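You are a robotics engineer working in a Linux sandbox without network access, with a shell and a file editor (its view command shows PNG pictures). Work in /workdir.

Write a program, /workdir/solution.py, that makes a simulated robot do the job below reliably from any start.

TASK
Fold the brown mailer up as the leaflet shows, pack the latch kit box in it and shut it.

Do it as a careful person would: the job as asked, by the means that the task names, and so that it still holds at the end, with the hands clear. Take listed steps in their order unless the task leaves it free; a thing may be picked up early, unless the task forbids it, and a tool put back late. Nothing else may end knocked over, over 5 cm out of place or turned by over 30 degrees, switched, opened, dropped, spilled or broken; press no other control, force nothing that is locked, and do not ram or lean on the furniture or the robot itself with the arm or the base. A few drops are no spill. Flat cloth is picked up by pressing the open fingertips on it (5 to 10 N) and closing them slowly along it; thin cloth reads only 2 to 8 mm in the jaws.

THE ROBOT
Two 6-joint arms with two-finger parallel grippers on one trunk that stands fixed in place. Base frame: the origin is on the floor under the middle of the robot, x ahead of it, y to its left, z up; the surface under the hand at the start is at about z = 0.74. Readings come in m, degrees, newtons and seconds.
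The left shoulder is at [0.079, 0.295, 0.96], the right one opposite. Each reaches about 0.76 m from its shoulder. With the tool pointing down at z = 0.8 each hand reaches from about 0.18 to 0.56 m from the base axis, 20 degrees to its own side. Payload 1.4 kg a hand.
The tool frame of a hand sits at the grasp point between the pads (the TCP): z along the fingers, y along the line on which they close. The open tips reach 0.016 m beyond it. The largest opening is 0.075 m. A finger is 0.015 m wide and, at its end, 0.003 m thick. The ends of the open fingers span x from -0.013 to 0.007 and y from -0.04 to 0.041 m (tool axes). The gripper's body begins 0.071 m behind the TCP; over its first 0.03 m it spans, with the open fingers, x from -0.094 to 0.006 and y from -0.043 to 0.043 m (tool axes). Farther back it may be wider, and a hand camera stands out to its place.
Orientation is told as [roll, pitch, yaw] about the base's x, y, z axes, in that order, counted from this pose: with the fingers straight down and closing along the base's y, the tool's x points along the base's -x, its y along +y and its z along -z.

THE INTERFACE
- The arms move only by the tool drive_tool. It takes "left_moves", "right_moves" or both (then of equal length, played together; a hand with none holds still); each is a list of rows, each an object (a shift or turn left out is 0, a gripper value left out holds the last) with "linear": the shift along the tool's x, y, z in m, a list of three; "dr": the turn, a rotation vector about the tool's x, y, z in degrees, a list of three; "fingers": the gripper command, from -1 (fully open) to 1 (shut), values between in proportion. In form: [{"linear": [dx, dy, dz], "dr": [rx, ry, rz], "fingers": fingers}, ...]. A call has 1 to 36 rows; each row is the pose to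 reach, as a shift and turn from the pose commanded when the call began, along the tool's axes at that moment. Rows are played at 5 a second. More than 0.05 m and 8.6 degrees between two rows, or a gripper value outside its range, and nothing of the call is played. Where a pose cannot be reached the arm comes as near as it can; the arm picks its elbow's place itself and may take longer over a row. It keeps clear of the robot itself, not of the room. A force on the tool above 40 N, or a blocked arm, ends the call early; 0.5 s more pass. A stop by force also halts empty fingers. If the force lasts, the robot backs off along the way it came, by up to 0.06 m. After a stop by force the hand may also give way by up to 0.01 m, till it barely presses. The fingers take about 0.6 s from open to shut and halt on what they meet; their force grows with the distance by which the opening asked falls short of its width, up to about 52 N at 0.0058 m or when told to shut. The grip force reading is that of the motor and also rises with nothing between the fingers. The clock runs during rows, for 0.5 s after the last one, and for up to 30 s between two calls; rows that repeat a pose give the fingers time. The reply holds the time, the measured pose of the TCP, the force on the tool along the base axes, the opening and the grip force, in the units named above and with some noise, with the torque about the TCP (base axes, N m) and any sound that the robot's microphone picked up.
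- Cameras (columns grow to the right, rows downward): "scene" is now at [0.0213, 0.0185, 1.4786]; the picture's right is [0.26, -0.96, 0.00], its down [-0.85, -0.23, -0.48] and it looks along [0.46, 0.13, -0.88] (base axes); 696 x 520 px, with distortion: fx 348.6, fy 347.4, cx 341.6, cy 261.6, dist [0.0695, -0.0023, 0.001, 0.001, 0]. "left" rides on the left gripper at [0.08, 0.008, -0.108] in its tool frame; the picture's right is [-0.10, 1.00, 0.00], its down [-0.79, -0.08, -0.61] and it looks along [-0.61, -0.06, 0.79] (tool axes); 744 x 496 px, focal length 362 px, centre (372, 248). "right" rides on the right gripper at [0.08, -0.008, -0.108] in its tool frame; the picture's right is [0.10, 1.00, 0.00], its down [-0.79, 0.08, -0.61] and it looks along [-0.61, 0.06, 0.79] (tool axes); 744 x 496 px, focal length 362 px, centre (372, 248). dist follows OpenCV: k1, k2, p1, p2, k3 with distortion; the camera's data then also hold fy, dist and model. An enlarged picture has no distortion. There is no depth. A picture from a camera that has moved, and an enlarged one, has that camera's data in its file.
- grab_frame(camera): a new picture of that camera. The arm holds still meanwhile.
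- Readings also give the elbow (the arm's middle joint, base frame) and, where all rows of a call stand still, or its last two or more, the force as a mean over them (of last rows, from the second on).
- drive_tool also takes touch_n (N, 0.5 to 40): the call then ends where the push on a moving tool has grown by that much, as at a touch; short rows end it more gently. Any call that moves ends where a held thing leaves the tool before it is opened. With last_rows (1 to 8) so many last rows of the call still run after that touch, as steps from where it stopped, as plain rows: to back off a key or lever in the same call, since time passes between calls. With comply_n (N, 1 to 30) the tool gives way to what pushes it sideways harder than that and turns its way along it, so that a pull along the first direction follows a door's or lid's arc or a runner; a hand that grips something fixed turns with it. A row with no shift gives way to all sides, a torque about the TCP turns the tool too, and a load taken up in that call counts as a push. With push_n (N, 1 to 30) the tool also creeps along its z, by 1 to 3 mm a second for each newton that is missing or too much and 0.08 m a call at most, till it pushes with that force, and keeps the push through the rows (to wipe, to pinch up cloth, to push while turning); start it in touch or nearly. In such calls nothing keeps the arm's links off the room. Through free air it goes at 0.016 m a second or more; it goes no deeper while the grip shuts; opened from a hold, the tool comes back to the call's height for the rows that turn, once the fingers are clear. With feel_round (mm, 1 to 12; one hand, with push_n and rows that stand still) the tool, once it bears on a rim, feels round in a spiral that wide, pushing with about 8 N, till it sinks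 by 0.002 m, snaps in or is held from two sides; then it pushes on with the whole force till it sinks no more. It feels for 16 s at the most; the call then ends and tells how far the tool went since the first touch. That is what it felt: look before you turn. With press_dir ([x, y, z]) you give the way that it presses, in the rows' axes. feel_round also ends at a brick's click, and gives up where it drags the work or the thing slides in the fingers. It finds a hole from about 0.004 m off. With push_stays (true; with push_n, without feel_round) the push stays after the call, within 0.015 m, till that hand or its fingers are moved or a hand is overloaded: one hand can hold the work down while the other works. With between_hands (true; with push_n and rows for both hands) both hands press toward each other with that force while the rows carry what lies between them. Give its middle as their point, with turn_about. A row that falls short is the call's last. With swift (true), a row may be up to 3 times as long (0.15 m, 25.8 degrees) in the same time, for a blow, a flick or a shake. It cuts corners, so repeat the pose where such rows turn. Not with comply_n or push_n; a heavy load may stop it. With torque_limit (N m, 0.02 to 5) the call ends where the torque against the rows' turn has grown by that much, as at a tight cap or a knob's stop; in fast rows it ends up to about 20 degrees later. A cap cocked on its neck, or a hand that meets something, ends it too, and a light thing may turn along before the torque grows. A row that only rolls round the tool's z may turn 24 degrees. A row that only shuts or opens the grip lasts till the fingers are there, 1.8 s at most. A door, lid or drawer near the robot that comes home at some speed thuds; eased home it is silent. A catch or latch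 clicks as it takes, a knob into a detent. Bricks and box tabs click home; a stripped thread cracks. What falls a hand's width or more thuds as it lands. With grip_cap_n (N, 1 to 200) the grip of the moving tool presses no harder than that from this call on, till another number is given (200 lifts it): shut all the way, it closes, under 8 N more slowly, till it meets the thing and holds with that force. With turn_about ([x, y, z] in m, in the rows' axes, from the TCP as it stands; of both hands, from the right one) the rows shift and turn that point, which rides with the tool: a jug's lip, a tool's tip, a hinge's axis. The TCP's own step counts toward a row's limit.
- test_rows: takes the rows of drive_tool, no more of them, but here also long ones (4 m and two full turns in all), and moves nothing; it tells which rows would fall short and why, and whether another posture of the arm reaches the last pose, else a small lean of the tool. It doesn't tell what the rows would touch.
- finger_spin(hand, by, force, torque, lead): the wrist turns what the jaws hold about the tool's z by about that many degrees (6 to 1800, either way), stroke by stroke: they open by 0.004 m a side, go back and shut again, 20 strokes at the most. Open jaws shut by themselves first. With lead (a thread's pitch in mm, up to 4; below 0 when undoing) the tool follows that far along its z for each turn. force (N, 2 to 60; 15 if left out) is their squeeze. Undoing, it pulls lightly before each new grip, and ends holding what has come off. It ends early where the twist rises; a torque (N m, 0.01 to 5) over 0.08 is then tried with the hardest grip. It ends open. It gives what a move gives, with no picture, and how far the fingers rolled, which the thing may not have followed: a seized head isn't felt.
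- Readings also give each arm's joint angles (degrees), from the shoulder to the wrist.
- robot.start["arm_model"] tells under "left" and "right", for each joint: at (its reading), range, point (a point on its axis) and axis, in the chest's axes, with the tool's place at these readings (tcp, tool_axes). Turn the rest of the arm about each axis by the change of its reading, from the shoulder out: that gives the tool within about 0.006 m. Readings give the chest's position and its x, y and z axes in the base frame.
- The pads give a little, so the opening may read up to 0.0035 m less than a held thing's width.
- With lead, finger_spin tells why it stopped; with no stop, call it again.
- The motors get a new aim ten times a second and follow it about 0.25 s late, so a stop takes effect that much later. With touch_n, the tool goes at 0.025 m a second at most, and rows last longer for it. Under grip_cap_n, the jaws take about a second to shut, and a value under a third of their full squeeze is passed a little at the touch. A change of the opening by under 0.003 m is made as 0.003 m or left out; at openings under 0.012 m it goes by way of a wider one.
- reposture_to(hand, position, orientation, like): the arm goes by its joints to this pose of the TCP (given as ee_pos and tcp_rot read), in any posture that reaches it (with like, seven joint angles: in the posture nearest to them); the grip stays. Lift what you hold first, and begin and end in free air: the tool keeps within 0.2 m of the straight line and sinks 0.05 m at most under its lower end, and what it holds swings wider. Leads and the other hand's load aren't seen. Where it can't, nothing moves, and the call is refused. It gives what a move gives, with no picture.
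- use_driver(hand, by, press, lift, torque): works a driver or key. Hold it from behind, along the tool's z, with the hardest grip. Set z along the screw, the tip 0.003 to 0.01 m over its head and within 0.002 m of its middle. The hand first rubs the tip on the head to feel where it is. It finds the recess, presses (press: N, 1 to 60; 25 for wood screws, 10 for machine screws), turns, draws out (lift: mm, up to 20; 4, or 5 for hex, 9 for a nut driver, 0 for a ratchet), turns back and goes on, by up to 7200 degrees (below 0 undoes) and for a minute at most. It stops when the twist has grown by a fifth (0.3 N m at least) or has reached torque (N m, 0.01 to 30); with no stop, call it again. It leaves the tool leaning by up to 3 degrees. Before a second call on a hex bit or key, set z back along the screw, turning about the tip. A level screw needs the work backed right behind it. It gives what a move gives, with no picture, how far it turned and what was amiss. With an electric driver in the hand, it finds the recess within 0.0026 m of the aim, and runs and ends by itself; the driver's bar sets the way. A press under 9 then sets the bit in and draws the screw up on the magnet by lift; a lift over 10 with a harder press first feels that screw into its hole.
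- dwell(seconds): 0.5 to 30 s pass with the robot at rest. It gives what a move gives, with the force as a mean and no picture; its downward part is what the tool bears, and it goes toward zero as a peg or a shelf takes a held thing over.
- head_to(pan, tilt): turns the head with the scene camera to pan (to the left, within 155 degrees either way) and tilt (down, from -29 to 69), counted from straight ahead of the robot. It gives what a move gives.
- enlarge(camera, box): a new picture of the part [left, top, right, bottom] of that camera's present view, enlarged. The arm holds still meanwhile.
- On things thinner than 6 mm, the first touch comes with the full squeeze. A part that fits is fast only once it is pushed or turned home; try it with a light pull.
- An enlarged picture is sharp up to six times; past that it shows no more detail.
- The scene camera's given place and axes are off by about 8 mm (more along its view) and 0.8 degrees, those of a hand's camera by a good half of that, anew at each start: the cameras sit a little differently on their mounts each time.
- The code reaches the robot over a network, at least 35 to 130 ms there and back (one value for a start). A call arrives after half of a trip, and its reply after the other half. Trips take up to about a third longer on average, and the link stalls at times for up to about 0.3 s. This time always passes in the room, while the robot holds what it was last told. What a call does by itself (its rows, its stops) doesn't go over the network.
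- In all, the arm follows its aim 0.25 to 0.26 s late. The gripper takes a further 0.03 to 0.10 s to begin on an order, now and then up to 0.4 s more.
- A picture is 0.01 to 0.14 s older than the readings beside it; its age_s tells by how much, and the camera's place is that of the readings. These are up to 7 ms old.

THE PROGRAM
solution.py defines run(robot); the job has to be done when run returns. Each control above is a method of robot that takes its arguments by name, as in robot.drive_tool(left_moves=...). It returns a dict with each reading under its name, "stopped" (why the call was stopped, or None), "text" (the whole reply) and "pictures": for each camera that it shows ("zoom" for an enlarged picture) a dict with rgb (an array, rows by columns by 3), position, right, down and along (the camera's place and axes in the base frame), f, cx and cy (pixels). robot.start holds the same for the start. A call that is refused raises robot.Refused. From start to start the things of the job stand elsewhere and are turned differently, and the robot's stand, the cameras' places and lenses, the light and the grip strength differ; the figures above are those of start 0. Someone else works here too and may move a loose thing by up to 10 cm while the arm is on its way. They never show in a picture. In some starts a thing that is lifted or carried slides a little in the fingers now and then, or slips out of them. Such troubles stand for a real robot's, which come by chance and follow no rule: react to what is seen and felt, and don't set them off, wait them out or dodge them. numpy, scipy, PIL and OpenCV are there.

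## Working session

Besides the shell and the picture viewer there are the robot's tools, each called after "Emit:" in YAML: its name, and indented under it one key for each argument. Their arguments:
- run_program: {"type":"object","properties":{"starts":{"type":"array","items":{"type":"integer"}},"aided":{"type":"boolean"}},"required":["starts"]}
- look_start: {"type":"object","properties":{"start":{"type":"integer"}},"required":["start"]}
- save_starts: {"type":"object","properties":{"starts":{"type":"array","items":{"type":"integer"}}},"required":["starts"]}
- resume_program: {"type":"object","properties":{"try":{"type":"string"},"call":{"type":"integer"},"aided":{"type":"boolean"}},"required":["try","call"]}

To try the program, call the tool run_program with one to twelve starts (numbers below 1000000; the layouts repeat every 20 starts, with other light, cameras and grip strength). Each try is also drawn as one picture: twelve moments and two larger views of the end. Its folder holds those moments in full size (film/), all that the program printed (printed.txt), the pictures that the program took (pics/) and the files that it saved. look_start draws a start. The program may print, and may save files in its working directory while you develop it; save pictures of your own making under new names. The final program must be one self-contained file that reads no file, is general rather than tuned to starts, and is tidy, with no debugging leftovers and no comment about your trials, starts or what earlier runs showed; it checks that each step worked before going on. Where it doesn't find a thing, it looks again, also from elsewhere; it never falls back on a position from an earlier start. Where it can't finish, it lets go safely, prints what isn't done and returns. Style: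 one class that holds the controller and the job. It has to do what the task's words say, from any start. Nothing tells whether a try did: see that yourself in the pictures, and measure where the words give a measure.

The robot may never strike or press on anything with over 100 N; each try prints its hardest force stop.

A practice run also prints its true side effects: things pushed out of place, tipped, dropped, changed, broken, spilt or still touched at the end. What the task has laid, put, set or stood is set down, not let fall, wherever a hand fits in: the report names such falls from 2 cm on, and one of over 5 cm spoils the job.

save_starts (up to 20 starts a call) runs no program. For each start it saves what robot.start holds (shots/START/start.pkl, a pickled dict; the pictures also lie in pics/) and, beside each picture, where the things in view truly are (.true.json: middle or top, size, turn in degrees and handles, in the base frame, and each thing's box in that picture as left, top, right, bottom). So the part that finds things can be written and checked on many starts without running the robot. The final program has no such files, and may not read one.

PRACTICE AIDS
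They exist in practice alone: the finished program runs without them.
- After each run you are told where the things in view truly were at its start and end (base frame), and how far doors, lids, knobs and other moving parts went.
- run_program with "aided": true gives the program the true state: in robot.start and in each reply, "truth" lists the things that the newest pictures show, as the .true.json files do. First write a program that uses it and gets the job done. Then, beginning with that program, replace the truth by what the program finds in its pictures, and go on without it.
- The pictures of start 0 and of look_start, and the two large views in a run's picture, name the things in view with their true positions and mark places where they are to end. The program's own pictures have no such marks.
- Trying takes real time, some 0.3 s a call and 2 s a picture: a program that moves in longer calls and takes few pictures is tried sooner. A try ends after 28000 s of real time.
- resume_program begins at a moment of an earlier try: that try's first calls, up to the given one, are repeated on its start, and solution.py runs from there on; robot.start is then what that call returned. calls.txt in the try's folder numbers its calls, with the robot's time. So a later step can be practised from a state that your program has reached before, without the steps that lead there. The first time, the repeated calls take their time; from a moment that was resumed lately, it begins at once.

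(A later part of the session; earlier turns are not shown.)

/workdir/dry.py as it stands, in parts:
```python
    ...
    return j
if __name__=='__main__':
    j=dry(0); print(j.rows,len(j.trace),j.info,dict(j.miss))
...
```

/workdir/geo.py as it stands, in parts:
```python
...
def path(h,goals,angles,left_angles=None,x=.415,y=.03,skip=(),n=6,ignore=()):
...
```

```bash
cd /workdir && cat src/20_control.py src/06_model.py; cat ends.py; ls runs/092_start54 runs/092_start54/pics | head -120
```

```text
class MailerJob:
    """The controller of the two arms, and the job."""

    def __init__(self, robot):
        self.robot = robot
        self.reply = robot.start
        self.arms = {hand: read_arm(robot.start, hand) for hand in HANDS}
        self.scene = robot.start["pictures"]["scene"]
        self.scene_error = np.zeros(6)
        self.frame = BLANK_PLACE.copy()
        self.creases = dict(FLAT)
        self.holder = None
        self.high = False
        self.clicks = 0

    # ---- Moving ----

    def joints(self, hand):
        rough = np.radians(self.reply[hand + "_joint angles"])[JOINTS]
        return solve_joints(self.arms[hand], *read_pose(self.reply, hand), rough, as_read=True)[0]

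    def gap(self, hand):
        return self.reply[hand + "_opening"] * 1000

    def where(self, hand):
        """Where the fingertips are, in the mailer's frame as that hand counts it."""
        arm = self.arms[hand]
        tip = true_pose(arm, self.joints(hand), arm.way)[0]
        return to_frame(self.frame, tip) * [SIDE[hand], 1, 1]

    def aimed(self, hand):
        """The goal that a hand was last given, without its push."""
        arm, mirror = self.arms[hand], np.array([SIDE[hand], 1, 1])
        tip, tool, _ = true_pose(arm, arm.aim, 0.0)
        axes = (turn([0, 0, self.frame[2]]) * mirror).T @ tool * [1, SIDE[hand], 1]
        return goal(to_frame(self.frame, tip) * mirror, axes, arm.opening * 1000)

    def in_base(self, hand, target):
        """A goal in the base frame. For the left hand, goals are mirrored: u runs to the left."""
        place, axes, opening, force = target
        mirror = np.array([SIDE[hand], 1, 1])
        basis = turn([0, 0, self.frame[2]]) * mirror
        return (to_base(self.frame, place * mirror), basis @ axes * [1, SIDE[hand], 1],
                opening / 1000, np.r_[basis @ force[:3], SIDE[hand] * basis @ force[3:]])

    def lead(self, hand, plan):
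        """Rows of (joint command, opening) for a plan of (joint aim, opening, force). Each joint
        is led by its lag and by what the force bends it."""
        arm, rows = self.arms[hand], []
        for q, arm.opening, arm.force in plan:
            arm.way = np.clip(arm.way + (q - arm.aim) / 0.002, -1, 1)
            lead = LAG * arm.way + arm.force @ error_terms(arm, q, 0.0)[2] / STIFFNESS
            arm.aim, arm.sent = q, np.clip(q + lead, *(arm.limits + [0.005, -0.005]).T)
            rows.append((arm.sent, arm.opening))
        return rows

    def hear(self, reply):
        self.reply = reply
        self.clicks += str(reply.get("heard")).count("click")

    def send(self, rows, options):
        """One call of the robot. Tells why it was cut short, if it was."""
        moves = {hand + "_moves": [] for hand in rows}
        for hand in rows:
            arm = self.arms[hand]
            origin, axes = arm.command
            for q, opening in rows[hand]:
                arm.command = chain(arm, q)[:2]
                moves[hand + "_moves"].append({
                    "linear": (axes.T @ (arm.command[0] - origin)).tolist(),
                    "dr": np.degrees(turn_vector(axes.T @ arm.command[1])).tolist(),
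                    "fingers": float(np.clip(1 - opening / 0.0375, -1, 1))})
        try:
            self.hear(self.robot.drive_tool(**moves, **options))
        except self.robot.Refused as refusal:
            return str(refusal)
        if "out of reach" in self.reply["text"]:
            return self.reply["stopped"] or "a pose was out of reach"
        return self.reply["stopped"]

    def play(self, plans, **options):
        """Play the hands' plans. The robot stops whenever card slides from between two pads;
        unless that card was meant to be held, the move is taken up again."""
        carrying, resumed = self.has_kit(), 0
        starts = {hand: arm.sent for hand, arm in self.arms.items()}
        rows = split_rows(self.arms, starts, {hand: self.lead(hand, plans[hand]) for hand in plans})
        while count := len(next(iter(rows.values()))):
            done = int(np.ceil(count / np.ceil(count / 36)))
            trouble = self.send({hand: rows[hand][:done] for hand in rows}, options)
            if not trouble:
                rows = {hand: rows[hand][done:] for hand in rows}
                continue
            starts = {hand: self.joints(hand) for hand in HANDS}
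            for hand, arm in self.arms.items():
                arm.command = read_pose(self.reply, hand)
            slid, resumed = re.search(r"row (\d+).*held thing left", trouble), resumed + 1
            if not slid or carrying or resumed > 4 or self.holder and self.gap(self.holder) < 0.5:
                for hand, arm in self.arms.items():
                    arm.aim = arm.sent = starts[hand]
                    arm.way, arm.force = np.zeros(6), np.zeros(6)
                raise Setback(trouble)
            rows = split_rows(self.arms, starts, {
                hand: rows.get(hand, [(arm.sent, arm.opening)] * count)[int(slid[1]) - 1:]
                for hand, arm in self.arms.items()})

    def posture(self, hand, tip, tool, near=None):
        arm = self.arms[hand]
        q, miss = solve_joints(arm, tip, tool, arm.at if near is None else near)
        if miss > 0.02:
            raise Setback(f"the {hand} arm does not reach its place")
        return q

    def move(self, speed=80.0, **goals):
        """Move hands in straight lines through goals of the mailer's frame, at `speed` mm a
        second. Two hands reach their goals in step."""
        plans = {hand: [] for hand in goals}
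        state = {hand: (*true_pose(self.arms[hand], self.arms[hand].aim, 0.0)[:2],
                        self.arms[hand].opening, self.arms[hand].force) for hand in goals}
        for k in range(max(len(way) for way in goals.values())):
            ends, count = {}, 1
            for hand, way in goals.items():
                ends[hand] = self.in_base(hand, way[min(k, len(way) - 1)])
                length = np.linalg.norm(ends[hand][0] - state[hand][0]) * 1000
                angle = np.linalg.norm(turn_vector(ends[hand][1] @ state[hand][1].T))
                count = max(count, length / (speed * ROW_TIME), np.degrees(angle) / 6,
                            abs(ends[hand][2] - state[hand][2]) / 0.02,
                            np.linalg.norm(ends[hand][3] - state[hand][3]) / 2)
            count = int(np.ceil(count - 0.01))
            for hand, plan in plans.items():
                (p0, r0, o0, f0), (p1, r1, o1, f1) = state[hand], ends[hand]
                spin = turn_vector(r1 @ r0.T)
                for share in np.arange(1, count + 1) / count:
                    q = self.posture(hand, p0 + share * (p1 - p0), turn(share * spin) @ r0,
                                     plan[-1][0] if plan else self.arms[hand].aim)
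                    plan.append((q, o0 + share * (o1 - o0), f0 + share * (f1 - f0)))
            state = ends
        self.play(plans)

    def grip(self, hand, opening, cap=200):
        """Set a hand's jaws (mm), squeezing with `cap` N at most."""
        arm = self.arms[hand]
        self.play({hand: [(arm.aim, opening / 1000, arm.force)]}, grip_cap_n=cap)

    def swing(self, **goals):
        """Move arms by their joints to (joint aims, opening in mm)."""
        count = 1
        for hand, (q, _) in goals.items():
            arm = self.arms[hand]
            poses = [chain(arm, step)[:2] for step in np.linspace(arm.aim, q, 11)]
            for (p0, r0), (p1, r1) in zip(poses, poses[1:]):
                count = max(count, 10 * np.linalg.norm(p1 - p0) / 0.036,
                            10 * np.degrees(np.linalg.norm(turn_vector(r1 @ r0.T))) / 6.5)
        count = int(np.ceil(count))
        self.play({hand: [(step, opening / 1000, np.zeros(6))
                          for step in np.linspace(self.arms[hand].aim, q, count + 1)[1:]]
                   for hand, (q, opening) in goals.items()})

    def reach(self, **goals):
        """Swing hands through free air to one goal each."""
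        self.swing(**{hand: (self.posture(hand, *self.in_base(hand, target)[:2]), target[2])
                      for hand, target in goals.items()})

    def park(self, *hands):
        """Take hands to their own sides, out of the scene camera's view of the work."""
        self.swing(**{hand: (self.posture(hand, REST * [1, SIDE[hand], 1], TOOL_DOWN), 0.0)
                      for hand in hands})

    def wait(self, seconds):
        self.hear(self.robot.dwell(seconds=seconds))

    def let_go(self):
        """Ease off, open the jaws, draw both hands back along their fingers, and park them."""
        with suppress(Setback):
            if self.has_kit():
                self.set_kit_aside()
        for hand in sorted(HANDS, key=lambda hand: hand == self.holder):
            with suppress(Setback):
                self.move(**{hand: [self.aimed(hand)]})
                if self.gap(hand) > 1:
                    self.grip(hand, min(self.gap(hand) + 12, 75))
            for shift, back in ((0, 0, 5), 50), ((20, 0, 20), 40), ((20, 0, 50), 0):
                with suppress(Setback):
                    if self.aimed(hand)[0][2] < 190:
                        self.move(**{hand: [shifted(self.aimed(hand), shift, back)]})
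            with suppress(Setback):
                self.park(hand)
            self.settle(hand)
        self.holder = None

    def settle(self, hand):
        """Give an arm its command outright, which a stopped move leaves in doubt."""
        arm = self.arms[hand]
        tcp, tool = chain(arm, arm.sent)[:2]
        angles = Rotation.from_matrix(tool @ TOOL_DOWN).as_euler("xyz", degrees=True)
        with suppress(self.robot.Refused):
            self.reply = self.robot.reposture_to(
                hand=hand, position=tcp.tolist(), orientation=angles.tolist(),
                like=self.reply[hand + "_joint angles"])
            arm.command = tcp, tool

    # ---- Looking ----

    def look(self, points, margin=12):
        """An enlarged, corrected picture of the scene round some points of the base frame."""
        pixels = project(moved(self.scene, self.scene_error), points)
        low, high = pixels.min(0) - margin, pixels.max(0) + margin
        size = np.array([4, 3]) * max(29, *((high - low) / [4, 3]))
        size = np.minimum(size, [692, 519])
        corner = np.clip((low + high - size) / 2, 0, [696, 520] - size)
        box = [int(v) for v in (*corner, *(corner + size))]
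        picture = self.robot.enlarge(camera="scene", box=box)["pictures"]["zoom"]
        return moved(picture, self.scene_error)

    def turn_head(self, pan, tilt):
        if np.abs(np.subtract(self.reply["head pan, tilt"], (pan, tilt))).max() > 1:
            self.reply = self.robot.head_to(pan=pan, tilt=tilt)
            self.scene = self.robot.grab_frame(camera="scene")["pictures"]["scene"]

    def capsules(self):
        """Rough shapes round both arms: two ends and a radius each."""
        shapes = []
        for hand, arm in self.arms.items():
            q = self.joints(hand)
            tip, tool, _ = true_pose(arm, q, 0.0)
            points, axes = chain(arm, q)[2:]
            in_tool = [((-52, 0, -105), (-52, 0, -190), 58), ((73, 0, -130), (-20, 0, -130), 17),
                       ((-51, -25, -100), (-51, 25, -100), 58), ((73, 0, -130), (73, 0, -130), 30)]
            for y in np.array([1, -1]) * (self.gap(hand) / 2 + 3):
                in_tool += [((-6, y, -3), (-16, y, -60), 12), ((-18, y, -35), (-45, y, -70), 28)]
            shapes += [(tip + tool @ a / 1000, tip + tool @ b / 1000, radius / 1000)
                       for a, b, radius in in_tool]
            shapes += [(points[2], points[3], 0.06), (points[3], points[4], 0.05),
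                       (points[4] - 0.07 * axes[4], points[4] + 0.07 * axes[4], 0.045)]
        return shapes

    def measure(self, frame, shape, loose, reaches=(24, 14, 9, 5)):
        """Fit the mailer near a frame, as it was or with some creases bent to `shape`. Tells
        whether the picture bears the fit out."""
        guesses = [self.creases] + [{**self.creases, **shape}] * bool(shape)
        extent = np.vstack([to_base(frame, pose_model(creases)[2]) for creases in guesses])
        view = make_view(self.look(extent), self.capsules())
        fit = fit_mailer(view, frame, guesses, loose, reaches)
        if "lid" in shape:
            fit = fit_lid(view, fit[0])
        self.note("measure", view, fit)
        if agreement(view, *fit) < 0.7:
            return False
        self.frame, self.creases = fit
        self.frame[2] = (self.frame[2] + 1.5 * np.pi) % (2 * np.pi) - 1.5 * np.pi
        return True

    def locate(self, shape=None):
        """Measure the mailer where it should be."""
        shape = shape or {}
        standing = [wall for wall in ("front", "back")
                    if self.creases[wall] > 20 and wall not in shape]
        if not self.measure(self.frame, shape, [*shape, *standing], (14, 9, 5)):
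            raise Setback("the mailer is not as expected")

    def search(self, shape):
        """Look for the mailer, if need be all over the bench, with any crease at any angle."""
        if self.measure(self.frame, shape, [*FLAT]):
            return
        for pose in HEAD_POSES:
            self.turn_head(*pose)
            frames = [frame for frame in search_mailer(self.look(BENCH), self.frame, self.creases)
                      if np.cos(frame[2] - self.frame[2]) > 0]
            if any(self.measure(frame, shape, [*FLAT]) for frame in [*frames, self.frame]):
                self.turn_head(*HEAD_POSES[0])
                return
        raise Unfinished("the mailer was lost from sight")

    def find_blank(self):
        """Find the flat blank, and correct the scene camera by its known shape."""
        self.scene_error = np.zeros(6)
        for pose in HEAD_POSES:
            self.turn_head(*pose)
            for frame in search_mailer(self.look(BENCH), BLANK_PLACE, FLAT):
                fit = fit_blank(self.look(to_base(frame, np.insert(BLANK, 2, 0, 1))), frame,
                                [0.008] * 3 + [0.012] * 3 + [0.05, 0.05, 0.2], (24, 16, 8, 4, 3))
                if fit and fit.share > 0.7 and fit.count > 200:
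                    self.frame, self.scene_error, self.creases = fit.frame, fit.camera, dict(FLAT)
                    self.note("blank")
                    return
        raise Unfinished("the flat mailer was not found")

    def view_postures(self, hand):
        """Varied postures in which a hand's camera sees the blank."""
        arm, postures = self.arms[hand], []
        centre = to_base(self.frame, (25 * SIDE[hand], 35, 0))
        outward = unit((centre - arm.points[0]) * [1, 1, 0])
        for roll, lean, side in ((-75, 20, 0), (-40, 35, -25), (0, 10, 0), (0, 40, 0),
                                 (40, 30, 25), (75, 20, 0), (100, 35, -15)):
            for extra in sorted(range(-45, 45, 5), key=abs):
                along = (turn(outward * np.radians(side * SIDE[hand]))
< truncated lines 296-322 >
...0][2])[:2]
        seen = find_fingertips([view[0] for view in views], tool)
        if seen is None:
            raise Setback(f"the {hand} camera did not make out the fingertips")
        error, misses = fit_errors(arm, good, tool.T @ (seen - tcp))
        self.note("calibration", hand, misses * 1000, tool.T @ (seen - tcp) * 1000)
        if np.median(misses) > 0.002:
            raise Setback(f"the views of the {hand} camera do not agree")
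        arm.error = error

# ---- Pictures of the mailer as it is folded ----

def own_side(creases, hand):
    """The creases' angles under the names that they have on a hand's side."""
    return {name.removeprefix(hand + " "): angle for name, angle in creases.items()}


def build_model():
    """The panels, each with its side and the half-planes that bound it, and points along their
    edges, each with its panel's number and its outward normal."""
    panels, owners, points, normals = [], [], [], []
    for panel, outline in OUTLINES.items():
        outline, hands = np.array(outline, float), HANDS
        if panel in MIDDLE or panel is None:
            outline, hands = np.vstack([outline, outline[::-1] * [-1, 1]]), ["right"]
        sides = np.roll(outline, -1, 0) - outline
        lengths = np.linalg.norm(sides, axis=1)
        outward = sides[:, ::-1] * [1, -1] / lengths[:, None]
        for hand in hands:
            for corner, side, length, normal in zip(outline, sides, lengths, outward):
                count = int(length / 5)
                points += [(*corner + side * (k + 0.5) / count, CARD / 2) for k in range(count)]
                normals += [(*normal, 0)] * count
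                owners += [len(panels)] * count
            panels.append((hand, panel, outward, np.sum(outward * outline, 1)))
    return SimpleNamespace(panels=panels, owners=np.array(owners), points=np.array(points),
                           normals=np.array(normals))


MODEL = build_model()


def pose_model(creases):
    """Each panel's turn and shift, and the place of each edge point."""
    turns, shifts = [], []
    for hand, panel, _, _ in MODEL.panels:
        rotation, shift = folded(panel, own_side(creases, hand))
        turns.append(rotation * [[SIDE[hand]], [1], [1]])
        shifts.append(shift * [SIDE[hand], 1, 1])
    turns, shifts = np.array(turns), np.array(shifts)
    points = np.einsum("nij,nj->ni", turns[MODEL.owners], MODEL.points) + shifts[MODEL.owners]
    return turns, shifts, points


def first_hit(turns, shifts, eye, points):
    """How far behind each point its line of sight first meets a panel, and which."""
    lengths = np.linalg.norm(points - eye, axis=1)
    depths = np.full((len(turns), len(points)), np.inf)
    for k, (_, _, outward, bounds) in enumerate(MODEL.panels):
        origin, rays = (eye - shifts[k]) @ turns[k], (points - eye) @ turns[k]
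        share = (CARD / 2 - origin[2]) / np.where(rays[:, 2] == 0, 1e-9, rays[:, 2])
        inside = np.all((origin[:2] + share[:, None] * rays[:, :2]) @ outward.T <= bounds, 1)
        depths[k, inside] = ((share - 1) * lengths)[inside]
    return depths.min(0), depths.argmin(0)


def visible_edges(view, frame, creases):
    """The model's edge points that a view should show: their numbers, their offsets to the card's
    surface, their pixels and outward normals, and whether they lie on the outline."""
    turns, shifts, points = pose_model(creases)
    eye, faces = to_frame(frame, view.picture["position"]), turns[MODEL.owners, :, 2]
    normals = np.einsum("nij,nj->ni", turns[MODEL.owners], MODEL.normals)
    across = cross(points - eye, cross(normals, faces))
    across /= np.copysign(np.linalg.norm(across, axis=1), np.sum(across * normals, 1))[:, None]
    offsets = faces * CARD / 2 * np.sign(np.sum(across * faces, 1))[:, None]
    depths, hits = first_hit(turns, shifts, eye,
                             np.vstack([points - across, points + offsets + 2.5 * across]))
    (inner, outer), (own, beyond) = depths.reshape(2, -1), hits.reshape(2, -1)
    outline = np.isinf(outer)
    behind = turns[beyond, :, 2]
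    flush = (~outline & (np.abs(np.sum(behind * faces, 1)) > 0.9)
             & (np.abs(np.sum(behind * (points - shifts[beyond]), 1) - CARD / 2) < 2.5))
    offsets[~outline] = 0
    pixels = project(view.picture, to_base(frame, points + offsets))
    out = project(view.picture, to_base(frame, points + offsets + across)) - pixels
    seen = (((own == MODEL.owners) | (inner > -4)) & (outer > -6) & ~flush
            & (sample(view.clear, pixels[None])[0] > 0))
    return np.flatnonzero(seen), offsets[seen], pixels[seen], out[seen], outline[seen]


def edge_strength(view, pixels, out, outline, steps):
    """How much the picture looks like the expected edges, `steps` mm outward from them: the
    outline is a fall of warmth, any other edge a step or a dark line in brightness."""
    grid = pixels[:, None] + out[:, None] * steps[:, None]
    along = out[:, None, ::-1] * [1, -1]

    def read(image, at):
        return sum(sample(image, grid + at * out[:, None] + k * along) for k in (-2, 0, 2)) / 3

    fall = (read(view.warmth, -1) - read(view.warmth, 1)) / view.contrast
    before, on, after = (read(view.light, at) for at in (-2.5, 0, 2.5))
    step = np.abs(read(view.light, -1) - read(view.light, 1))
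    line = np.minimum(before, after) - on
    return np.where(outline[:, None], fall, np.maximum(line, 0.7 * step) / 0.15)


def make_view(picture, capsules):
    """A picture made ready for fitting, with the arms' capsules (two ends, radius) masked."""
    clear = np.zeros(picture["rgb"].shape[:2], np.uint8)
    clear[6:-6, 6:-6] = 1
    for first, last, radius in capsules:
        for centre in np.linspace(first, last, 8):
            depth = (centre - picture["position"]) @ picture["along"]
            if depth > 0.1:
                cv2.circle(clear, np.clip(project(picture, centre), -9999, 9999).astype(int),
                           int(radius * picture["f"] / depth), 0, -1)
    image = warmth(picture["rgb"])
    low, high = np.percentile(image, (30, 90))
    light = cv2.GaussianBlur(picture["rgb"].astype(np.float32).mean(2), (0, 0), 0.7)
    return SimpleNamespace(picture=picture, clear=clear, warmth=image, light=np.log(light + 15),
                           contrast=max(0.3 * (high - low), 5))


def support(view, frame, creases):
    """For each edge point in view, how well the picture bears it out, from 0 to 1, and its
    weight: points that fall on the same spot of the picture share one."""
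    _, _, pixels, out, outline = visible_edges(view, frame, creases)
    if len(pixels) == 0:
        return np.zeros(1), np.ones(1)
    strength = edge_strength(view, pixels, out, outline, np.array([-1.5, 0, 1.5]))
    spacing = 5 * np.median(np.linalg.norm(out, axis=1))
    crowd = np.maximum(1 - (cdist(pixels, pixels) / spacing) ** 2, 0).sum(1)
    return np.clip((strength * [0.8, 1, 0.8]).max(1), 0, 1), 1 / crowd


def score(view, frame, creases):
    """The edges that the picture bears out, less those that it does not."""
    marks, weights = support(view, frame, creases)
    return float(weights @ (marks - 0.55))


def agreement(view, frame, creases):
    """The share of the edges that the picture bears out."""
    marks, weights = support(view, frame, creases)
    return float(weights @ marks / weights.sum())


def refine(view, frame, creases, reaches, spread=5.0):
    """Fit the frame and the creases' angles to the nearest edges within `reaches` mm."""
    names = list(creases)
    start = np.array([*frame, *creases.values()], float)
    scale, x = np.array([0.05, 0.05, 0.3] + [spread] * len(names)), np.zeros(len(start))

    def state(y):
        values = start + y * scale
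        return values[:3], dict(zip(names, values[3:]))

    for reach in reaches:
        index, offsets, pixels, out, outline = visible_edges(view, *state(x))
        if len(index) < 40:
            break
        steps = np.arange(-reach, reach + 0.1, 0.5)
        strength = edge_strength(view, pixels, out, outline, steps)
        best = (strength * (1 - 0.5 * (steps / reach) ** 2)).argmax(1)
        found = np.clip(strength[np.arange(len(best)), best], 0, 1)
        weights = (found > 0.4) * found * np.where(outline, 1, 0.3)
        targets, normals = pixels + out * steps[best, None], out / np.sum(out * out, 1)[:, None]

        def misses(y):
            now, angles = state(y)
            at = project(view.picture, to_base(now, pose_model(angles)[2][index] + offsets))
            return np.sum((at - targets) * normals, 1)

        miss = misses(x)
        slope = np.column_stack([misses(x + 0.01 * e) - miss for e in np.eye(len(x))]) / 0.01
        step = np.zeros(len(x))
        for width in np.array([1, 0.5, 0.3, 0.2, 0.2]) * max(reach, 3):
            trust = 0.2 * weights / (1 + ((miss + slope @ step) / width) ** 2)
            weighted = slope.T * trust / max(reach / 3, 1) ** 2
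            step = -np.linalg.solve(weighted @ slope + np.eye(len(x)), weighted @ miss + x)
        x = x + step
    return state(x)


def fit_mailer(view, frame, guesses, loose, reaches=(14, 9, 5)):
    """The frame and the creases that fit a view best, from several guesses of the creases. Those
    named in `loose` may have any angle."""
    fits = []
    for creases in guesses:
        place, creases = refine(view, frame, creases, reaches)
        for name in loose:
            options = [creases] + [{**creases, name: angle} for angle in range(-12, 109, 4)]
            marks = [score(view, place, option) for option in options]
            creases = options[np.argmax(marks) if max(marks) > marks[0] + 2 else 0]
        fits.append(refine(view, place, creases, (5, 3, 3)))
    return max(fits, key=lambda fit: score(view, *fit))


def fit_lid(view, frame):
    """The frame and the creases of the finished box, whose lid may be anywhere. Edges alone can
    take a lid that is ajar for a shut one. Shut, it covers the opening with evenly lit card; with
    just its flap in, it leaves no gap that is darker than the front wall."""
    def light(rows):
        points = [[(u, v, w) for u in range(-60, 61, 4)] for v, w in rows]
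        return np.median(sample(view.light, project(view.picture, to_base(frame, points))), 1)

    cover, wall = light((v, 63.5) for v in range(-50, 51, 2)), light([(-60.5, 40)])[0]
    box = dict.fromkeys(FLAT, 90.0)
    if np.ptp(cover) < 0.3:
        return refine(view, frame, box, (3, 3), 3.0)
    if cover.min() > wall - 0.3:
        return frame, {**box, "lid": 70.0, "tuck": 103.0}
    guesses = [max(({**box, "lid": lid, "tuck": tuck} for tuck in range(45, 86, 8)),
                   key=lambda creases: score(view, frame, creases)) for lid in range(2, 57, 6)]
    return max((refine(view, frame, creases, (9, 5, 3), 3.0) for creases in guesses),
               key=lambda fit: score(view, *fit))


def search_mailer(picture, near, creases):
    """Rough frames that the mailer may have, the likeliest first, by its outline as seen near a
    place."""
    cell, half = 0.005, 64
    x, y = np.meshgrid(np.arange(-0.2, 1.05, cell), np.arange(-0.7, 0.9, cell))
    rgb = cv2.GaussianBlur(picture["rgb"].astype(np.float32), (0, 0), 1.0)
    tint = np.clip((rgb[..., 0] - rgb[..., 2]) / (rgb.sum(2) + 60), -0.05, 0.2)
    plan = sample(tint, project(picture, np.stack([x, y, np.full_like(x, TABLE)], -1)))
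    points, eye, matches = pose_model(creases)[2], picture["position"], []
    for yaw in np.radians(np.arange(-180, 180, 4)):
        rays = to_base((*near[:2], yaw), points) - eye
        shadow = ((eye + rays * (TABLE - eye[2]) / rays[:, 2:])[:, :2] - near[:2]) / cell + half
        shape = np.zeros((2 * half + 1, 2 * half + 1), np.uint8)
        for k in range(len(MODEL.panels)):
            corners = np.round(shadow[MODEL.owners == k] * 16).astype(np.int32)
            cv2.fillPoly(shape, [cv2.convexHull(corners)], 1, shift=4)
        ring = cv2.dilate(shape, np.ones((7, 7), np.uint8)) - shape
        rim = shape - cv2.erode(shape, np.ones((7, 7), np.uint8))
        kernel = 0.5 * rim / rim.sum() + 0.5 * shape / shape.sum() - ring / ring.sum()
        match = cv2.matchTemplate(plan, kernel.astype(np.float32), cv2.TM_CCORR)
        row, column = np.unravel_index(match.argmax(), match.shape)
        at = (row + half, column + half)
        matches.append((match[row, column], np.array([x[at], y[at], yaw])))
    marks = np.array([mark for mark, _ in matches])
    peaks = np.flatnonzero(marks >= np.max([np.roll(marks, k) for k in range(-4, 5)], 0))
    return [matches[k][1] for k in sorted(peaks, key=lambda k: -marks[k])[:3]]


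"""sheet of the last zooms of a run: ends.py RUN [k from end]"""
import sys, glob, cv2, numpy as np
run = sys.argv[1]; k = int(sys.argv[2]) if len(sys.argv) > 2 else 1
tiles = []
for d in sorted(glob.glob(f'runs/{run}_start*'), key=lambda d: int(d.split('start')[1])):
    f = sorted(glob.glob(d + '/pics/*_zoom.png'))[-k]
    im = cv2.imread(f); h, w = im.shape[:2]
    im = cv2.resize(im, (400, 300), interpolation=cv2.INTER_AREA)
    cv2.putText(im, d.split('start')[1], (5, 22), 0, 0.7, (0, 255, 255), 2); tiles.append(im)
while len(tiles) % 4: tiles.append(np.zeros_like(tiles[0]))
cv2.imwrite(f'v/e{k}.png', np.vstack([np.hstack(tiles[i:i + 4]) for i in range(0, len(tiles), 4)]))
runs/092_start54:
calls.txt
film
film.png
pics
printed.txt
solution.py

runs/092_start54/pics:
000_left.json
000_left.png
000_right.json
000_right.png
000_scene.json
000_scene.png
003_scene.json
003_scene.png
004_zoom.json
004_zoom.png
005_zoom.json
005_zoom.png
009_left.json
009_left.png
012_left.json
012_left.png
016_left.json
016_left.png
019_left.json
019_left.png
023_left.json
023_left.png
026_left.json
026_left.png
030_left.json
030_left.png
036_right.json
036_right.png
039_right.json
039_right.png
043_right.json
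043_right.png
047_right.json
047_right.png
050_right.json
050_right.png
054_right.json
054_right.png
057_right.json
057_right.png
060_zoom.json
060_zoom.png
061_zoom.json
061_zoom.png
062_zoom.json
062_zoom.png
064_zoom.json
064_zoom.png
078_zoom.json
078_zoom.png
079_zoom.json
079_zoom.png
087_zoom.json
087_zoom.png
090_zoom.json
090_zoom.png
091_zoom.json
091_zoom.png
094_left.json
094_left.png
098_left.json
098_left.png
101_left.json
101_left.png
105_left.json
105_left.png
108_left.json
108_left.png
112_left.json
112_left.png
115_left.json
115_left.png
120_right.json
120_right.png
124_right.json
124_right.png
127_right.json
127_right.png
131_right.json
131_right.png
134_right.json
134_right.png
137_right.json
137_right.png
141_right.json
141_right.png
143_zoom.json
143_zoom.png
147_zoom.json
147_zoom.png
156_zoom.json
156_zoom.png
166_zoom.json
166_zoom.png
175_zoom.json
175_zoom.png
185_zoom.json
185_zoom.png
207_zoom.json
207_zoom.png
211_zoom.json
211_zoom.png
223_zoom.json
223_zoom.png
233_zoom.json
233_zoom.png
248_zoom.json
248_zoom.png
256_zoom.json
256_zoom.png
259_zoom.json
```

```bash
cd /workdir && for s in 54 59; do echo == $s; cat runs/092_start$s/printed.txt; ls runs/092_start$s/pics/*zoom.png | tail -22 | xargs -n1 basename | tr '\n' ' '; echo; wc -l runs/092_start$s/calls.txt; done; for s in 47 48; do ls runs/092_start$s/pics/*zoom.png | tail -12 | xargs -n1 basename | tr '\n' ' '; echo; done; sed -n 380,440p runs/092_start54/calls.txt | cut -c1-160
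```

```text
== 54
An attempt to shut the lid was cut short: the card does not give way
An attempt to shut the lid was cut short: the card does not give way
An attempt to shut the lid was cut short: the card does not give way
An attempt to shut the lid was cut short: the card does not give way
An attempt to shut the lid was cut short: the card does not give way
An attempt to shut the lid was cut short: a pose was out of reach
Stopped: the mailer was lost from sight. Not done: shut the lid.
537_zoom.png 557_zoom.png 558_zoom.png 559_zoom.png 580_zoom.png 581_zoom.png 582_zoom.png 601_zoom.png 622_zoom.png 642_zoom.png 643_zoom.png 644_zoom.png 645_zoom.png 648_zoom.png 649_zoom.png 650_zoom.png 653_zoom.png 654_zoom.png 655_zoom.png 658_zoom.png 659_zoom.png 660_zoom.png 
610 runs/092_start54/calls.txt
== 59
An attempt to shut the lid was cut short: the card does not give way
An attempt to shut the lid was cut short: the card does not give way
An attempt to shut the lid was cut short: the card does not give way
Stopped: the mailer was lost from sight. Not done: shut the lid.
521_zoom.png 543_zoom.png 562_zoom.png 564_zoom.png 565_zoom.png 584_zoom.png 585_zoom.png 586_zoom.png 587_zoom.png 588_zoom.png 592_zoom.png 593_zoom.png 594_zoom.png 595_zoom.png 598_zoom.png 599_zoom.png 600_zoom.png 601_zoom.png 604_zoom.png 605_zoom.png 606_zoom.png 607_zoom.png 
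558 runs/092_start59/calls.txt
420_zoom.png 422_zoom.png 428_zoom.png 435_zoom.png 442_zoom.png 446_zoom.png 460_zoom.png 471_zoom.png 487_zoom.png 491_zoom.png 502_zoom.png 521_zoom.png 
427_zoom.png 430_zoom.png 435_zoom.png 442_zoom.png 450_zoom.png 453_zoom.png 468_zoom.png 478_zoom.png 494_zoom.png 498_zoom.png 509_zoom.png 530_zoom.png 
380 721.7 s drive_tool
381 723.7 s drive_tool
382 725.7 s drive_tool
383 726.9 s drive_tool
384 726.9 s enlarge
385 733.2 s drive_tool
386 738.8 s drive_tool
387 740.0 s drive_tool
388 741.0 s drive_tool
389 746.0 s drive_tool
390 749.4 s drive_tool
391 749.4 s enlarge
392 753.8 s drive_tool
393 757.1 s drive_tool
394 758.1 s drive_tool
395 759.1 s drive_tool
396 759.9 s drive_tool
397 761.3 s drive_tool
398 761.4 s enlarge
399 763.8 s drive_tool
400 766.4 s drive_tool
401 766.4 s enlarge
402 767.9 s drive_tool
403 769.7 s drive_tool
404 769.8 s enlarge
405 771.7 s drive_tool
406 774.5 s drive_tool
407 776.0 s drive_tool
408 777.4 s drive_tool
409 778.8 s drive_tool
410 780.2 s drive_tool
411 781.6 s drive_tool
412 782.6 s drive_tool
413 783.6 s drive_tool
414 784.8 s drive_tool
415 800.4 s dwell
416 802.5 s drive_tool
417 803.7 s drive_tool
418 803.8 s enlarge
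419 808.7 s drive_tool
420 812.2 s drive_tool
421 813.9 s drive_tool
422 814.9 s drive_tool
423 815.7 s drive_tool
424 817.1 s drive_tool
425 818.5 s drive_tool
426 819.7 s drive_tool
427 821.1 s drive_tool
428 821.1 s enlarge
429 823.5 s drive_tool
430 824.6 s drive_tool
431 824.7 s enlarge
432 826.6 s drive_tool
433 829.8 s drive_tool
434 831.4 s drive_tool
435 833.0 s drive_tool
436 834.5 s drive_tool
437 835.8 s drive_tool
438 837.3 s drive_tool
439 838.3 s drive_tool
440 839.3 s drive_tool
```

```bash
cd /workdir && cat > zs.py <<'EOF'
"""zs.py RUN START first last [step]: sheet of zooms by number"""
import sys, glob, cv2, numpy as np, os
def sheet(files, out, w=480, cols=4):
    tiles = []
    for f in files:
        im = cv2.imread(f)
        im = cv2.resize(im, (w, w*3//4), interpolation=cv2.INTER_AREA)
        im = (255*(im/255.)**0.7).astype(np.uint8)
        cv2.putText(im, f.split('start')[1].split('/')[0]+' '+os.path.basename(f)[:3], (5, 22), 0, 0.7, (0, 255, 255), 2); tiles.append(im)
    while len(tiles) % cols: tiles.append(np.zeros_like(tiles[0]))
    cv2.imwrite(out, np.vstack([np.hstack(tiles[i:i + cols]) for i in range(0, len(tiles), cols)]))
if __name__ == '__main__':
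    run, st, a, b = sys.argv[1], sys.argv[2], int(sys.argv[3]), int(sys.argv[4])
    files = [f for f in sorted(glob.glob(f'runs/{run}_start{st}/pics/*_zoom.png')) if a <= int(os.path.basename(f)[:3]) <= b]
    print(len(files))
    sheet(files, 'v/a.png')
EOF
ls runs/092_start54/pics/*zoom.png | xargs -n1 basename | tr '\n' ' '; echo;  ls runs/092_start59/pics/*zoom.png | xargs -n1 basename | tr '\n' ' '; python3 zs.py 092 54 465 582
```

```text
004_zoom.png 005_zoom.png 060_zoom.png 061_zoom.png 062_zoom.png 064_zoom.png 078_zoom.png 079_zoom.png 087_zoom.png 090_zoom.png 091_zoom.png 143_zoom.png 147_zoom.png 156_zoom.png 166_zoom.png 175_zoom.png 185_zoom.png 207_zoom.png 211_zoom.png 223_zoom.png 233_zoom.png 248_zoom.png 256_zoom.png 259_zoom.png 274_zoom.png 290_zoom.png 300_zoom.png 316_zoom.png 331_zoom.png 334_zoom.png 373_zoom.png 384_zoom.png 418_zoom.png 423_zoom.png 424_zoom.png 425_zoom.png 428_zoom.png 433_zoom.png 440_zoom.png 448_zoom.png 451_zoom.png 454_zoom.png 469_zoom.png 479_zoom.png 482_zoom.png 498_zoom.png 502_zoom.png 513_zoom.png 535_zoom.png 536_zoom.png 537_zoom.png 557_zoom.png 558_zoom.png 559_zoom.png 580_zoom.png 581_zoom.png 582_zoom.png 601_zoom.png 622_zoom.png 642_zoom.png 643_zoom.png 644_zoom.png 645_zoom.png 648_zoom.png 649_zoom.png 650_zoom.png 653_zoom.png 654_zoom.png 655_zoom.png 658_zoom.png 659_zoom.png 660_zoom.png 
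004_zoom.png 005_zoom.png 061_zoom.png 062_zoom.png 063_zoom.png 065_zoom.png 078_zoom.png 079_zoom.png 087_zoom.png 090_zoom.png 091_zoom.png 142_zoom.png 146_zoom.png 155_zoom.png 165_zoom.png 174_zoom.png 184_zoom.png 206_zoom.png 209_zoom.png 221_zoom.png 231_zoom.png 247_zoom.png 255_zoom.png 258_zoom.png 273_zoom.png 289_zoom.png 299_zoom.png 315_zoom.png 330_zoom.png 333_zoom.png 377_zoom.png 388_zoom.png 429_zoom.png 434_zoom.png 435_zoom.png 436_zoom.png 438_zoom.png 443_zoom.png 451_zoom.png 458_zoom.png 461_zoom.png 476_zoom.png 486_zoom.png 489_zoom.png 505_zoom.png 509_zoom.png 521_zoom.png 543_zoom.png 562_zoom.png 564_zoom.png 565_zoom.png 584_zoom.png 585_zoom.png 586_zoom.png 587_zoom.png 588_zoom.png 592_zoom.png 593_zoom.png 594_zoom.png 595_zoom.png 598_zoom.png 599_zoom.png 600_zoom.png 601_zoom.png 604_zoom.png 605_zoom.png 606_zoom.png 607_zoom.png 15
```

View /workdir/v/a.png

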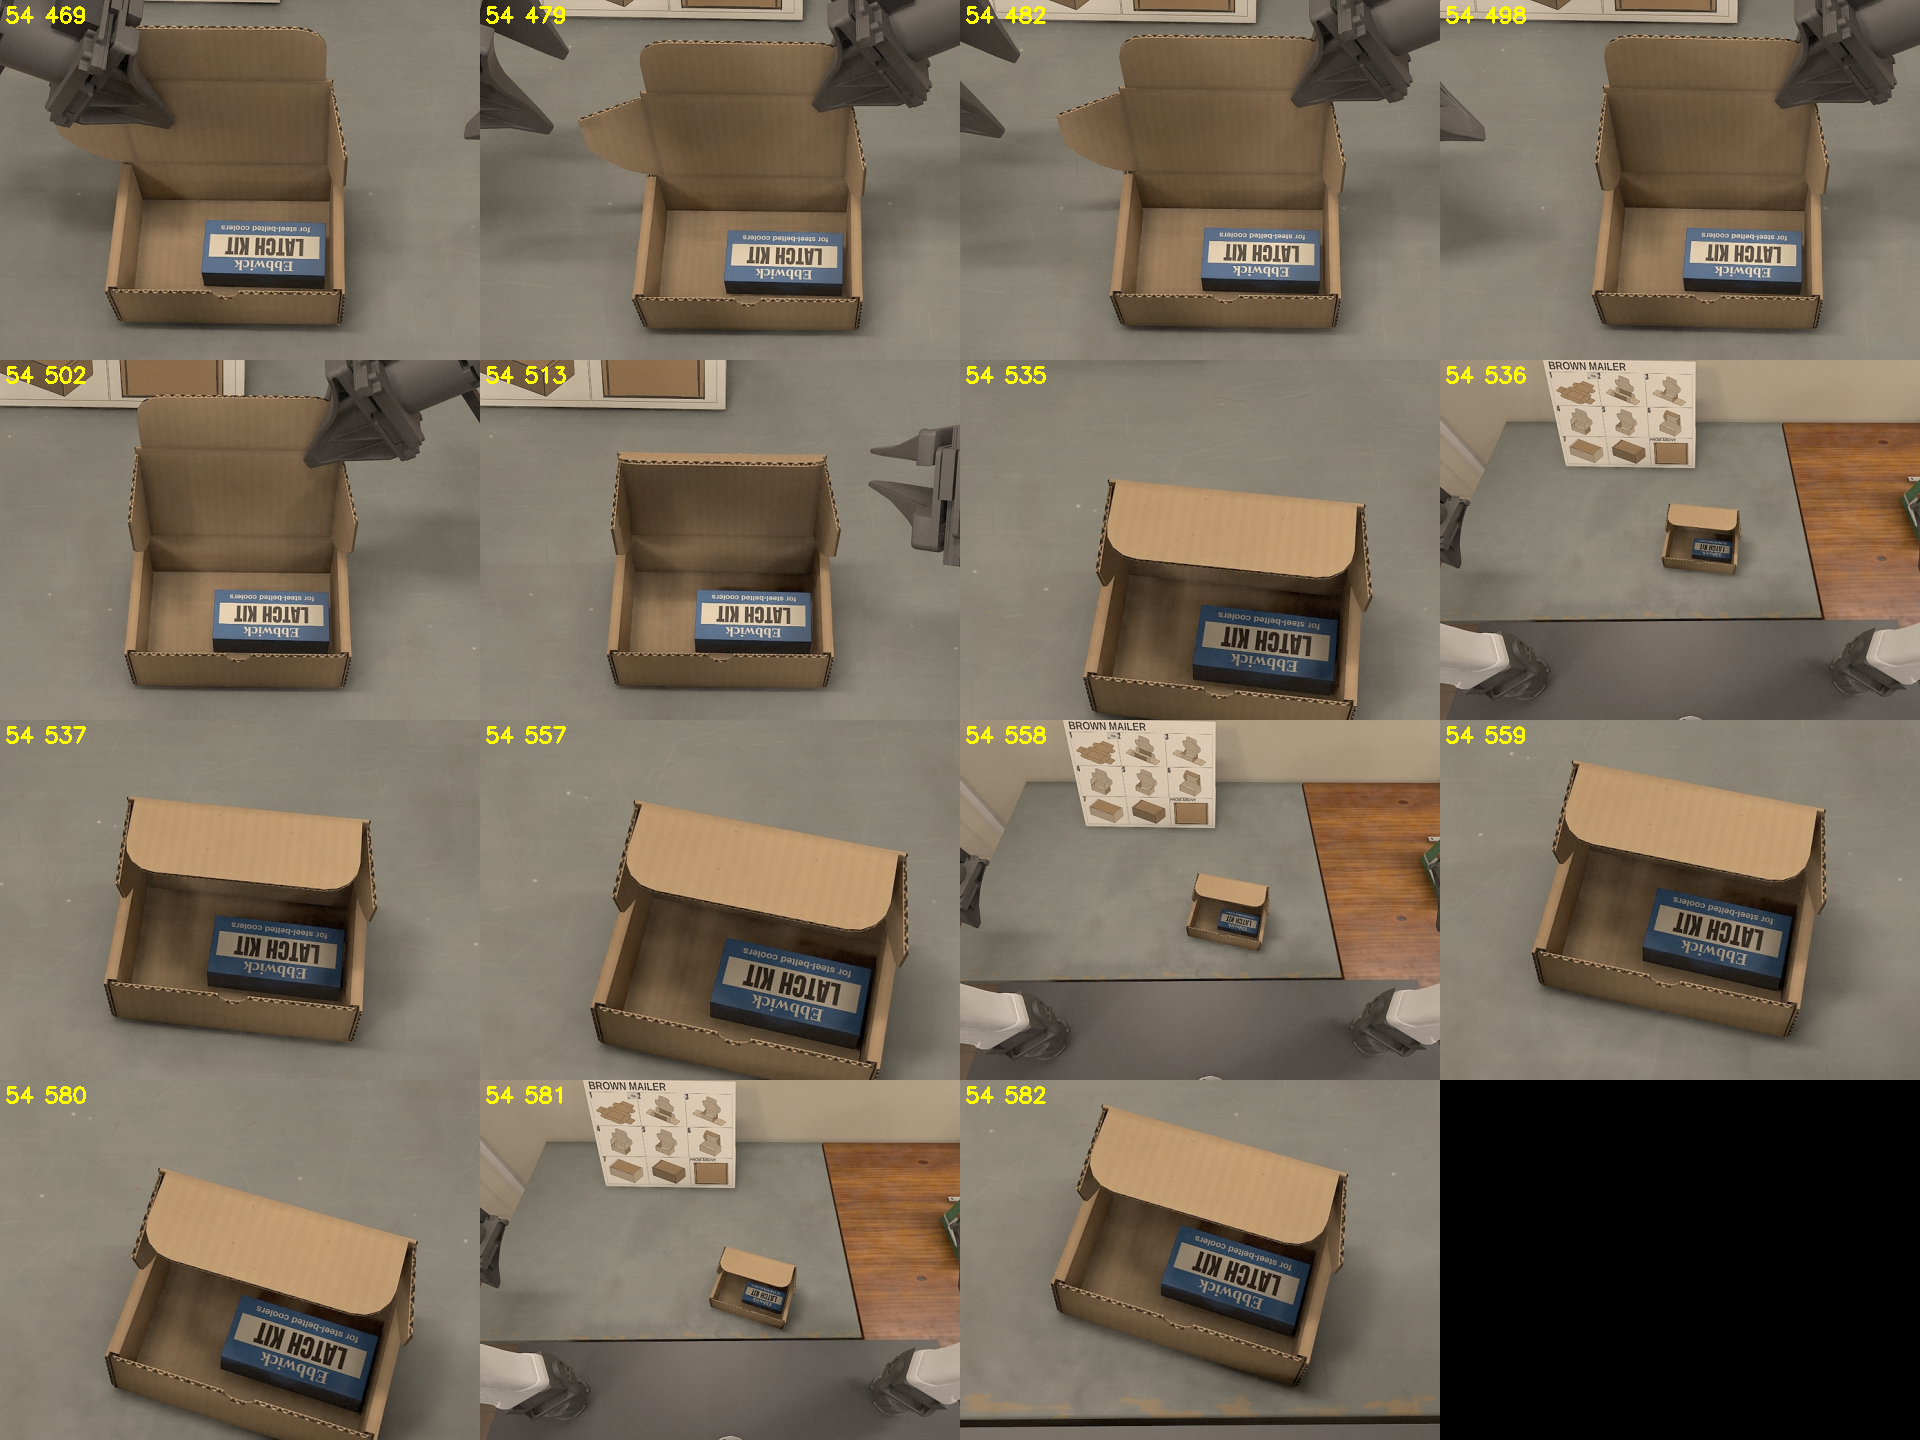

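```bash
cd /workdir && cat > wz.py <<'EOF'
"""wz.py RUN: the zoom after the tuck crease, per start"""
import sys, glob, os, re, zs
def before_tuck(d):
    # the dwell calls: wings (2), tuck (1), lid
    calls = [l.split() for l in open(d + '/calls.txt')]
    calls = [c for c in calls if len(c) >= 4]
    z = sorted(glob.glob(d + '/pics/*_zoom.png'))
    enl = [i for i, c in enumerate(calls) if c[3] == 'enlarge']
    dw = [i for i, c in enumerate(calls) if c[3] == 'dwell']
    return calls, z, enl, dw
if __name__ == '__main__':
    for run in sys.argv[1:]:
        for d in sorted(glob.glob(f'runs/{run}_start*'), key=lambda d: int(d.split('start')[1])):
            calls, z, enl, dw = before_tuck(d)
            print(d, len(z), len(enl), len(dw), [os.path.basename(z[next(k for k, e in enumerate(enl) if e > w)])[:3] for w in dw if w < enl[-1]])
EOF
python3 wz.py 090 092; cat runs/092_start54/pics/469_zoom.json | head -c 900
```

```text
runs/090_start24 46 46 38 ['061', '061', '061', '061', '061', '061', '061', '061', '061', '061', '061', '061', '061', '061', '144', '144', '144', '144', '144', '144', '144', '144', '144', '144', '144', '144', '144', '144', '199', '241', '267', '283', '309', '324', '462', '487', '502', '520']
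runs/090_start25 49 49 38 ['059', '059', '059', '059', '059', '059', '059', '059', '059', '059', '059', '059', '059', '059', '150', '150', '150', '150', '150', '150', '150', '150', '150', '150', '150', '150', '150', '150', '205', '247', '273', '288', '314', '329', '493', '518', '533', '553']
runs/090_start26 50 50 38 ['059', '059', '059', '059', '059', '059', '059', '059', '059', '059', '059', '059', '059', '059', '147', '147', '147', '147', '147', '147', '147', '147', '147', '147', '147', '147', '147', '147', '232', '273', '299', '314', '339', '355', '485', '510', '525', '545']
runs/090_start27 48 48 38 ['061', '061', '061', '061', '061', '061', '061', '061', '061', '061', '061', '061', '061', '061', '144', '144', '144', '144', '144', '144', '144', '144', '144', '144', '144', '144', '144', '144', '219', '260', '286', '302', '327', '343', '469', '494', '509', '529']
runs/090_start28 47 47 38 ['060', '060', '060', '060', '060', '060', '060', '060', '060', '060', '060', '060', '060', '060', '142', '142', '142', '142', '142', '142', '142', '142', '142', '142', '142', '142', '142', '142', '205', '247', '273', '288', '314', '329', '453', '478', '494', '515']
runs/090_start29 56 56 38 ['062', '062', '062', '062', '062', '062', '062', '062', '062', '062', '062', '062', '062', '062', '150', '150', '150', '150', '150', '150', '150', '150', '150', '150', '150', '150', '150', '150', '204', '245', '271', '287', '313', '328', '494', '519', '534', '554']
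runs/090_start30 47 47 38 ['060', '060', '060', '060', '060', '060', '060', '060', '060', '060', '060', '060', '060', '060', '142', '142', '142', '142', '142', '142', '142', '142', '142', '142', '142', '142', '142', '142', '206', '248', '274', '289', '315', '330', '456', '481', '497', '518']
runs/090_start31 46 46 38 ['059', '059', '059', '059', '059', '059', '059', '059', '059', '059', '059', '059', '059', '059', '141', '141', '141', '141', '141', '141', '141', '141', '141', '141', '141', '141', '141', '141', '196', '238', '265', '280', '306', '321', '451', '476', '491', '512']
runs/090_start32 46 46 38 ['058', '058', '058', '058', '058', '058', '058', '058', '058', '058', '058', '058', '058', '058', '141', '141', '141', '141', '141', '141', '141', '141', '141', '141', '141', '141', '141', '141', '196', '238', '265', '280', '306', '321', '461', '486', '502', '521']
runs/090_start33 50 50 39 ['060', '060', '060', '060', '060', '060', '060', '060', '060', '060', '060', '060', '060', '060', '144', '144', '144', '144', '144', '144', '144', '144', '144', '144', '144', '144', '144', '144', '199', '241', '268', '283', '309', '324', '452', '477', '492', '534', '543']
runs/090_start34 48 48 38 ['060', '060', '060', '060', '060', '060', '060', '060', '060', '060', '060', '060', '060', '060', '142', '142', '142', '142', '142', '142', '142', '142', '142', '142', '142', '142', '142', '142', '218', '259', '285', '300', '326', '341', '477', '502', '517', '536']
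runs/090_start35 46 46 38 ['060', '060', '060', '060', '060', '060', '060', '060', '060', '060', '060', '060', '060', '060', '142', '142', '142', '142', '142', '142', '142', '142', '142', '142', '142', '142', '142', '142', '197', '239', '266', '281', '307', '322', '452', '477', '492', '510']
runs/092_start47 47 47 38 ['060', '060', '060', '060', '060', '060', '060', '060', '060', '060', '060', '060', '060', '060', '142', '142', '142', '142', '142', '142', '142', '142', '142', '142', '142', '142', '142', '142', '206', '248', '274', '289', '315', '330', '460', '487', '502', '521']
runs/092_start48 47 47 38 ['059', '059', '059', '059', '059', '059', '059', '059', '059', '059', '059', '059', '059', '059', '140', '140', '140', '140', '140', '140', '140', '140', '140', '140', '140', '140', '140', '140', '204', '245', '272', '287', '313', '328', '468', '494', '509', '530']
runs/092_start49 47 47 38 ['061', '061', '061', '061', '061', '061', '061', '061', '061', '061', '061', '061', '061', '061', '142', '142', '142', '142', '142', '142', '142', '142', '142', '142', '142', '142', '142', '142', '187', '229', '262', '277', '303', '318', '450', '476', '491', '511']
runs/092_start50 47 47 38 ['059', '059', '059', '059', '059', '059', '059', '059', '059', '059', '059', '059', '059', '059', '141', '141', '141', '141', '141', '141', '141', '141', '141', '141', '141', '141', '141', '141', '205', '247', '273', '288', '314', '329', '455', '481', '497', '515']
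runs/092_start51 47 47 38 ['059', '059', '059', '059', '059', '059', '059', '059', '059', '059', '059', '059', '059', '059', '141', '141', '141', '141', '141', '141', '141', '141', '141', '141', '141', '141', '141', '141', '208', '250', '276', '291', '317', '332', '462', '488', '503', '521']
runs/092_start52 48 48 38 ['058', '058', '058', '058', '058', '058', '058', '058', '058', '058', '058', '058', '058', '058', '140', '140', '140', '140', '140', '140', '140', '140', '140', '140', '140', '140', '140', '140', '216', '258', '284', '299', '325', '340', '480', '506', '521', '541']
runs/092_start54 72 72 37 ['060', '060', '060', '060', '060', '060', '060', '060', '060', '060', '060', '060', '060', '060', '143', '143', '143', '143', '143', '143', '143', '143', '143', '143', '143', '143', '143', '143', '207', '248', '274', '290', '316', '331', '469', '498', '513']
runs/092_start55 47 47 38 ['060', '060', '060', '060', '060', '060', '060', '060', '060', '060', '060', '060', '060', '060', '142', '142', '142', '142', '142', '142', '142', '142', '142', '142', '142', '142', '142', '142', '206', '248', '274', '289', '315', '330', '483', '510', '525', '546']
runs/092_start56 47 47 38 ['058', '058', '058', '058', '058', '058', '058', '058', '058', '058', '058', '058', '058', '058', '147', '147', '147', '147', '147', '147', '147', '147', '147', '147', '147', '147', '147', '147', '202', '244', '270', '285', '311', '326', '451', '478', '493', '515']
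runs/092_start57 47 47 38 ['060', '060', '060', '060', '060', '060', '060', '060', '060', '060', '060', '060', '060', '060', '141', '141', '141', '141', '141', '141', '141', '141', '141', '141', '141', '141', '141', '141', '208', '249', '275', '291', '317', '332', '473', '499', '514', '536']
runs/092_start58 47 47 38 ['061', '061', '061', '061', '061', '061', '061', '061', '061', '061', '061', '061', '061', '061', '144', '144', '144', '144', '144', '144', '144', '144', '144', '144', '144', '144', '144', '144', '207', '249', '275', '291', '317', '332', '458', '484', '500', '520']
runs/092_start59 68 68 37 ['061', '061', '061', '061', '061', '061', '061', '061', '061', '061', '061', '061', '061', '061', '142', '142', '142', '142', '142', '142', '142', '142', '142', '142', '142', '142', '142', '142', '206', '247', '273', '289', '315', '330', '476', '505', '521']
{"position": [0.0256, -0.0, 1.4804], "right": [0.0017, -1.0, -0.0001], "down": [-0.8664, -0.0014, -0.4993], "along": [0.4993, 0.0009, -0.8664], "f": 1348.3, "cx": 432.8, "cy": 278.7, "age_s": 0.037}
```

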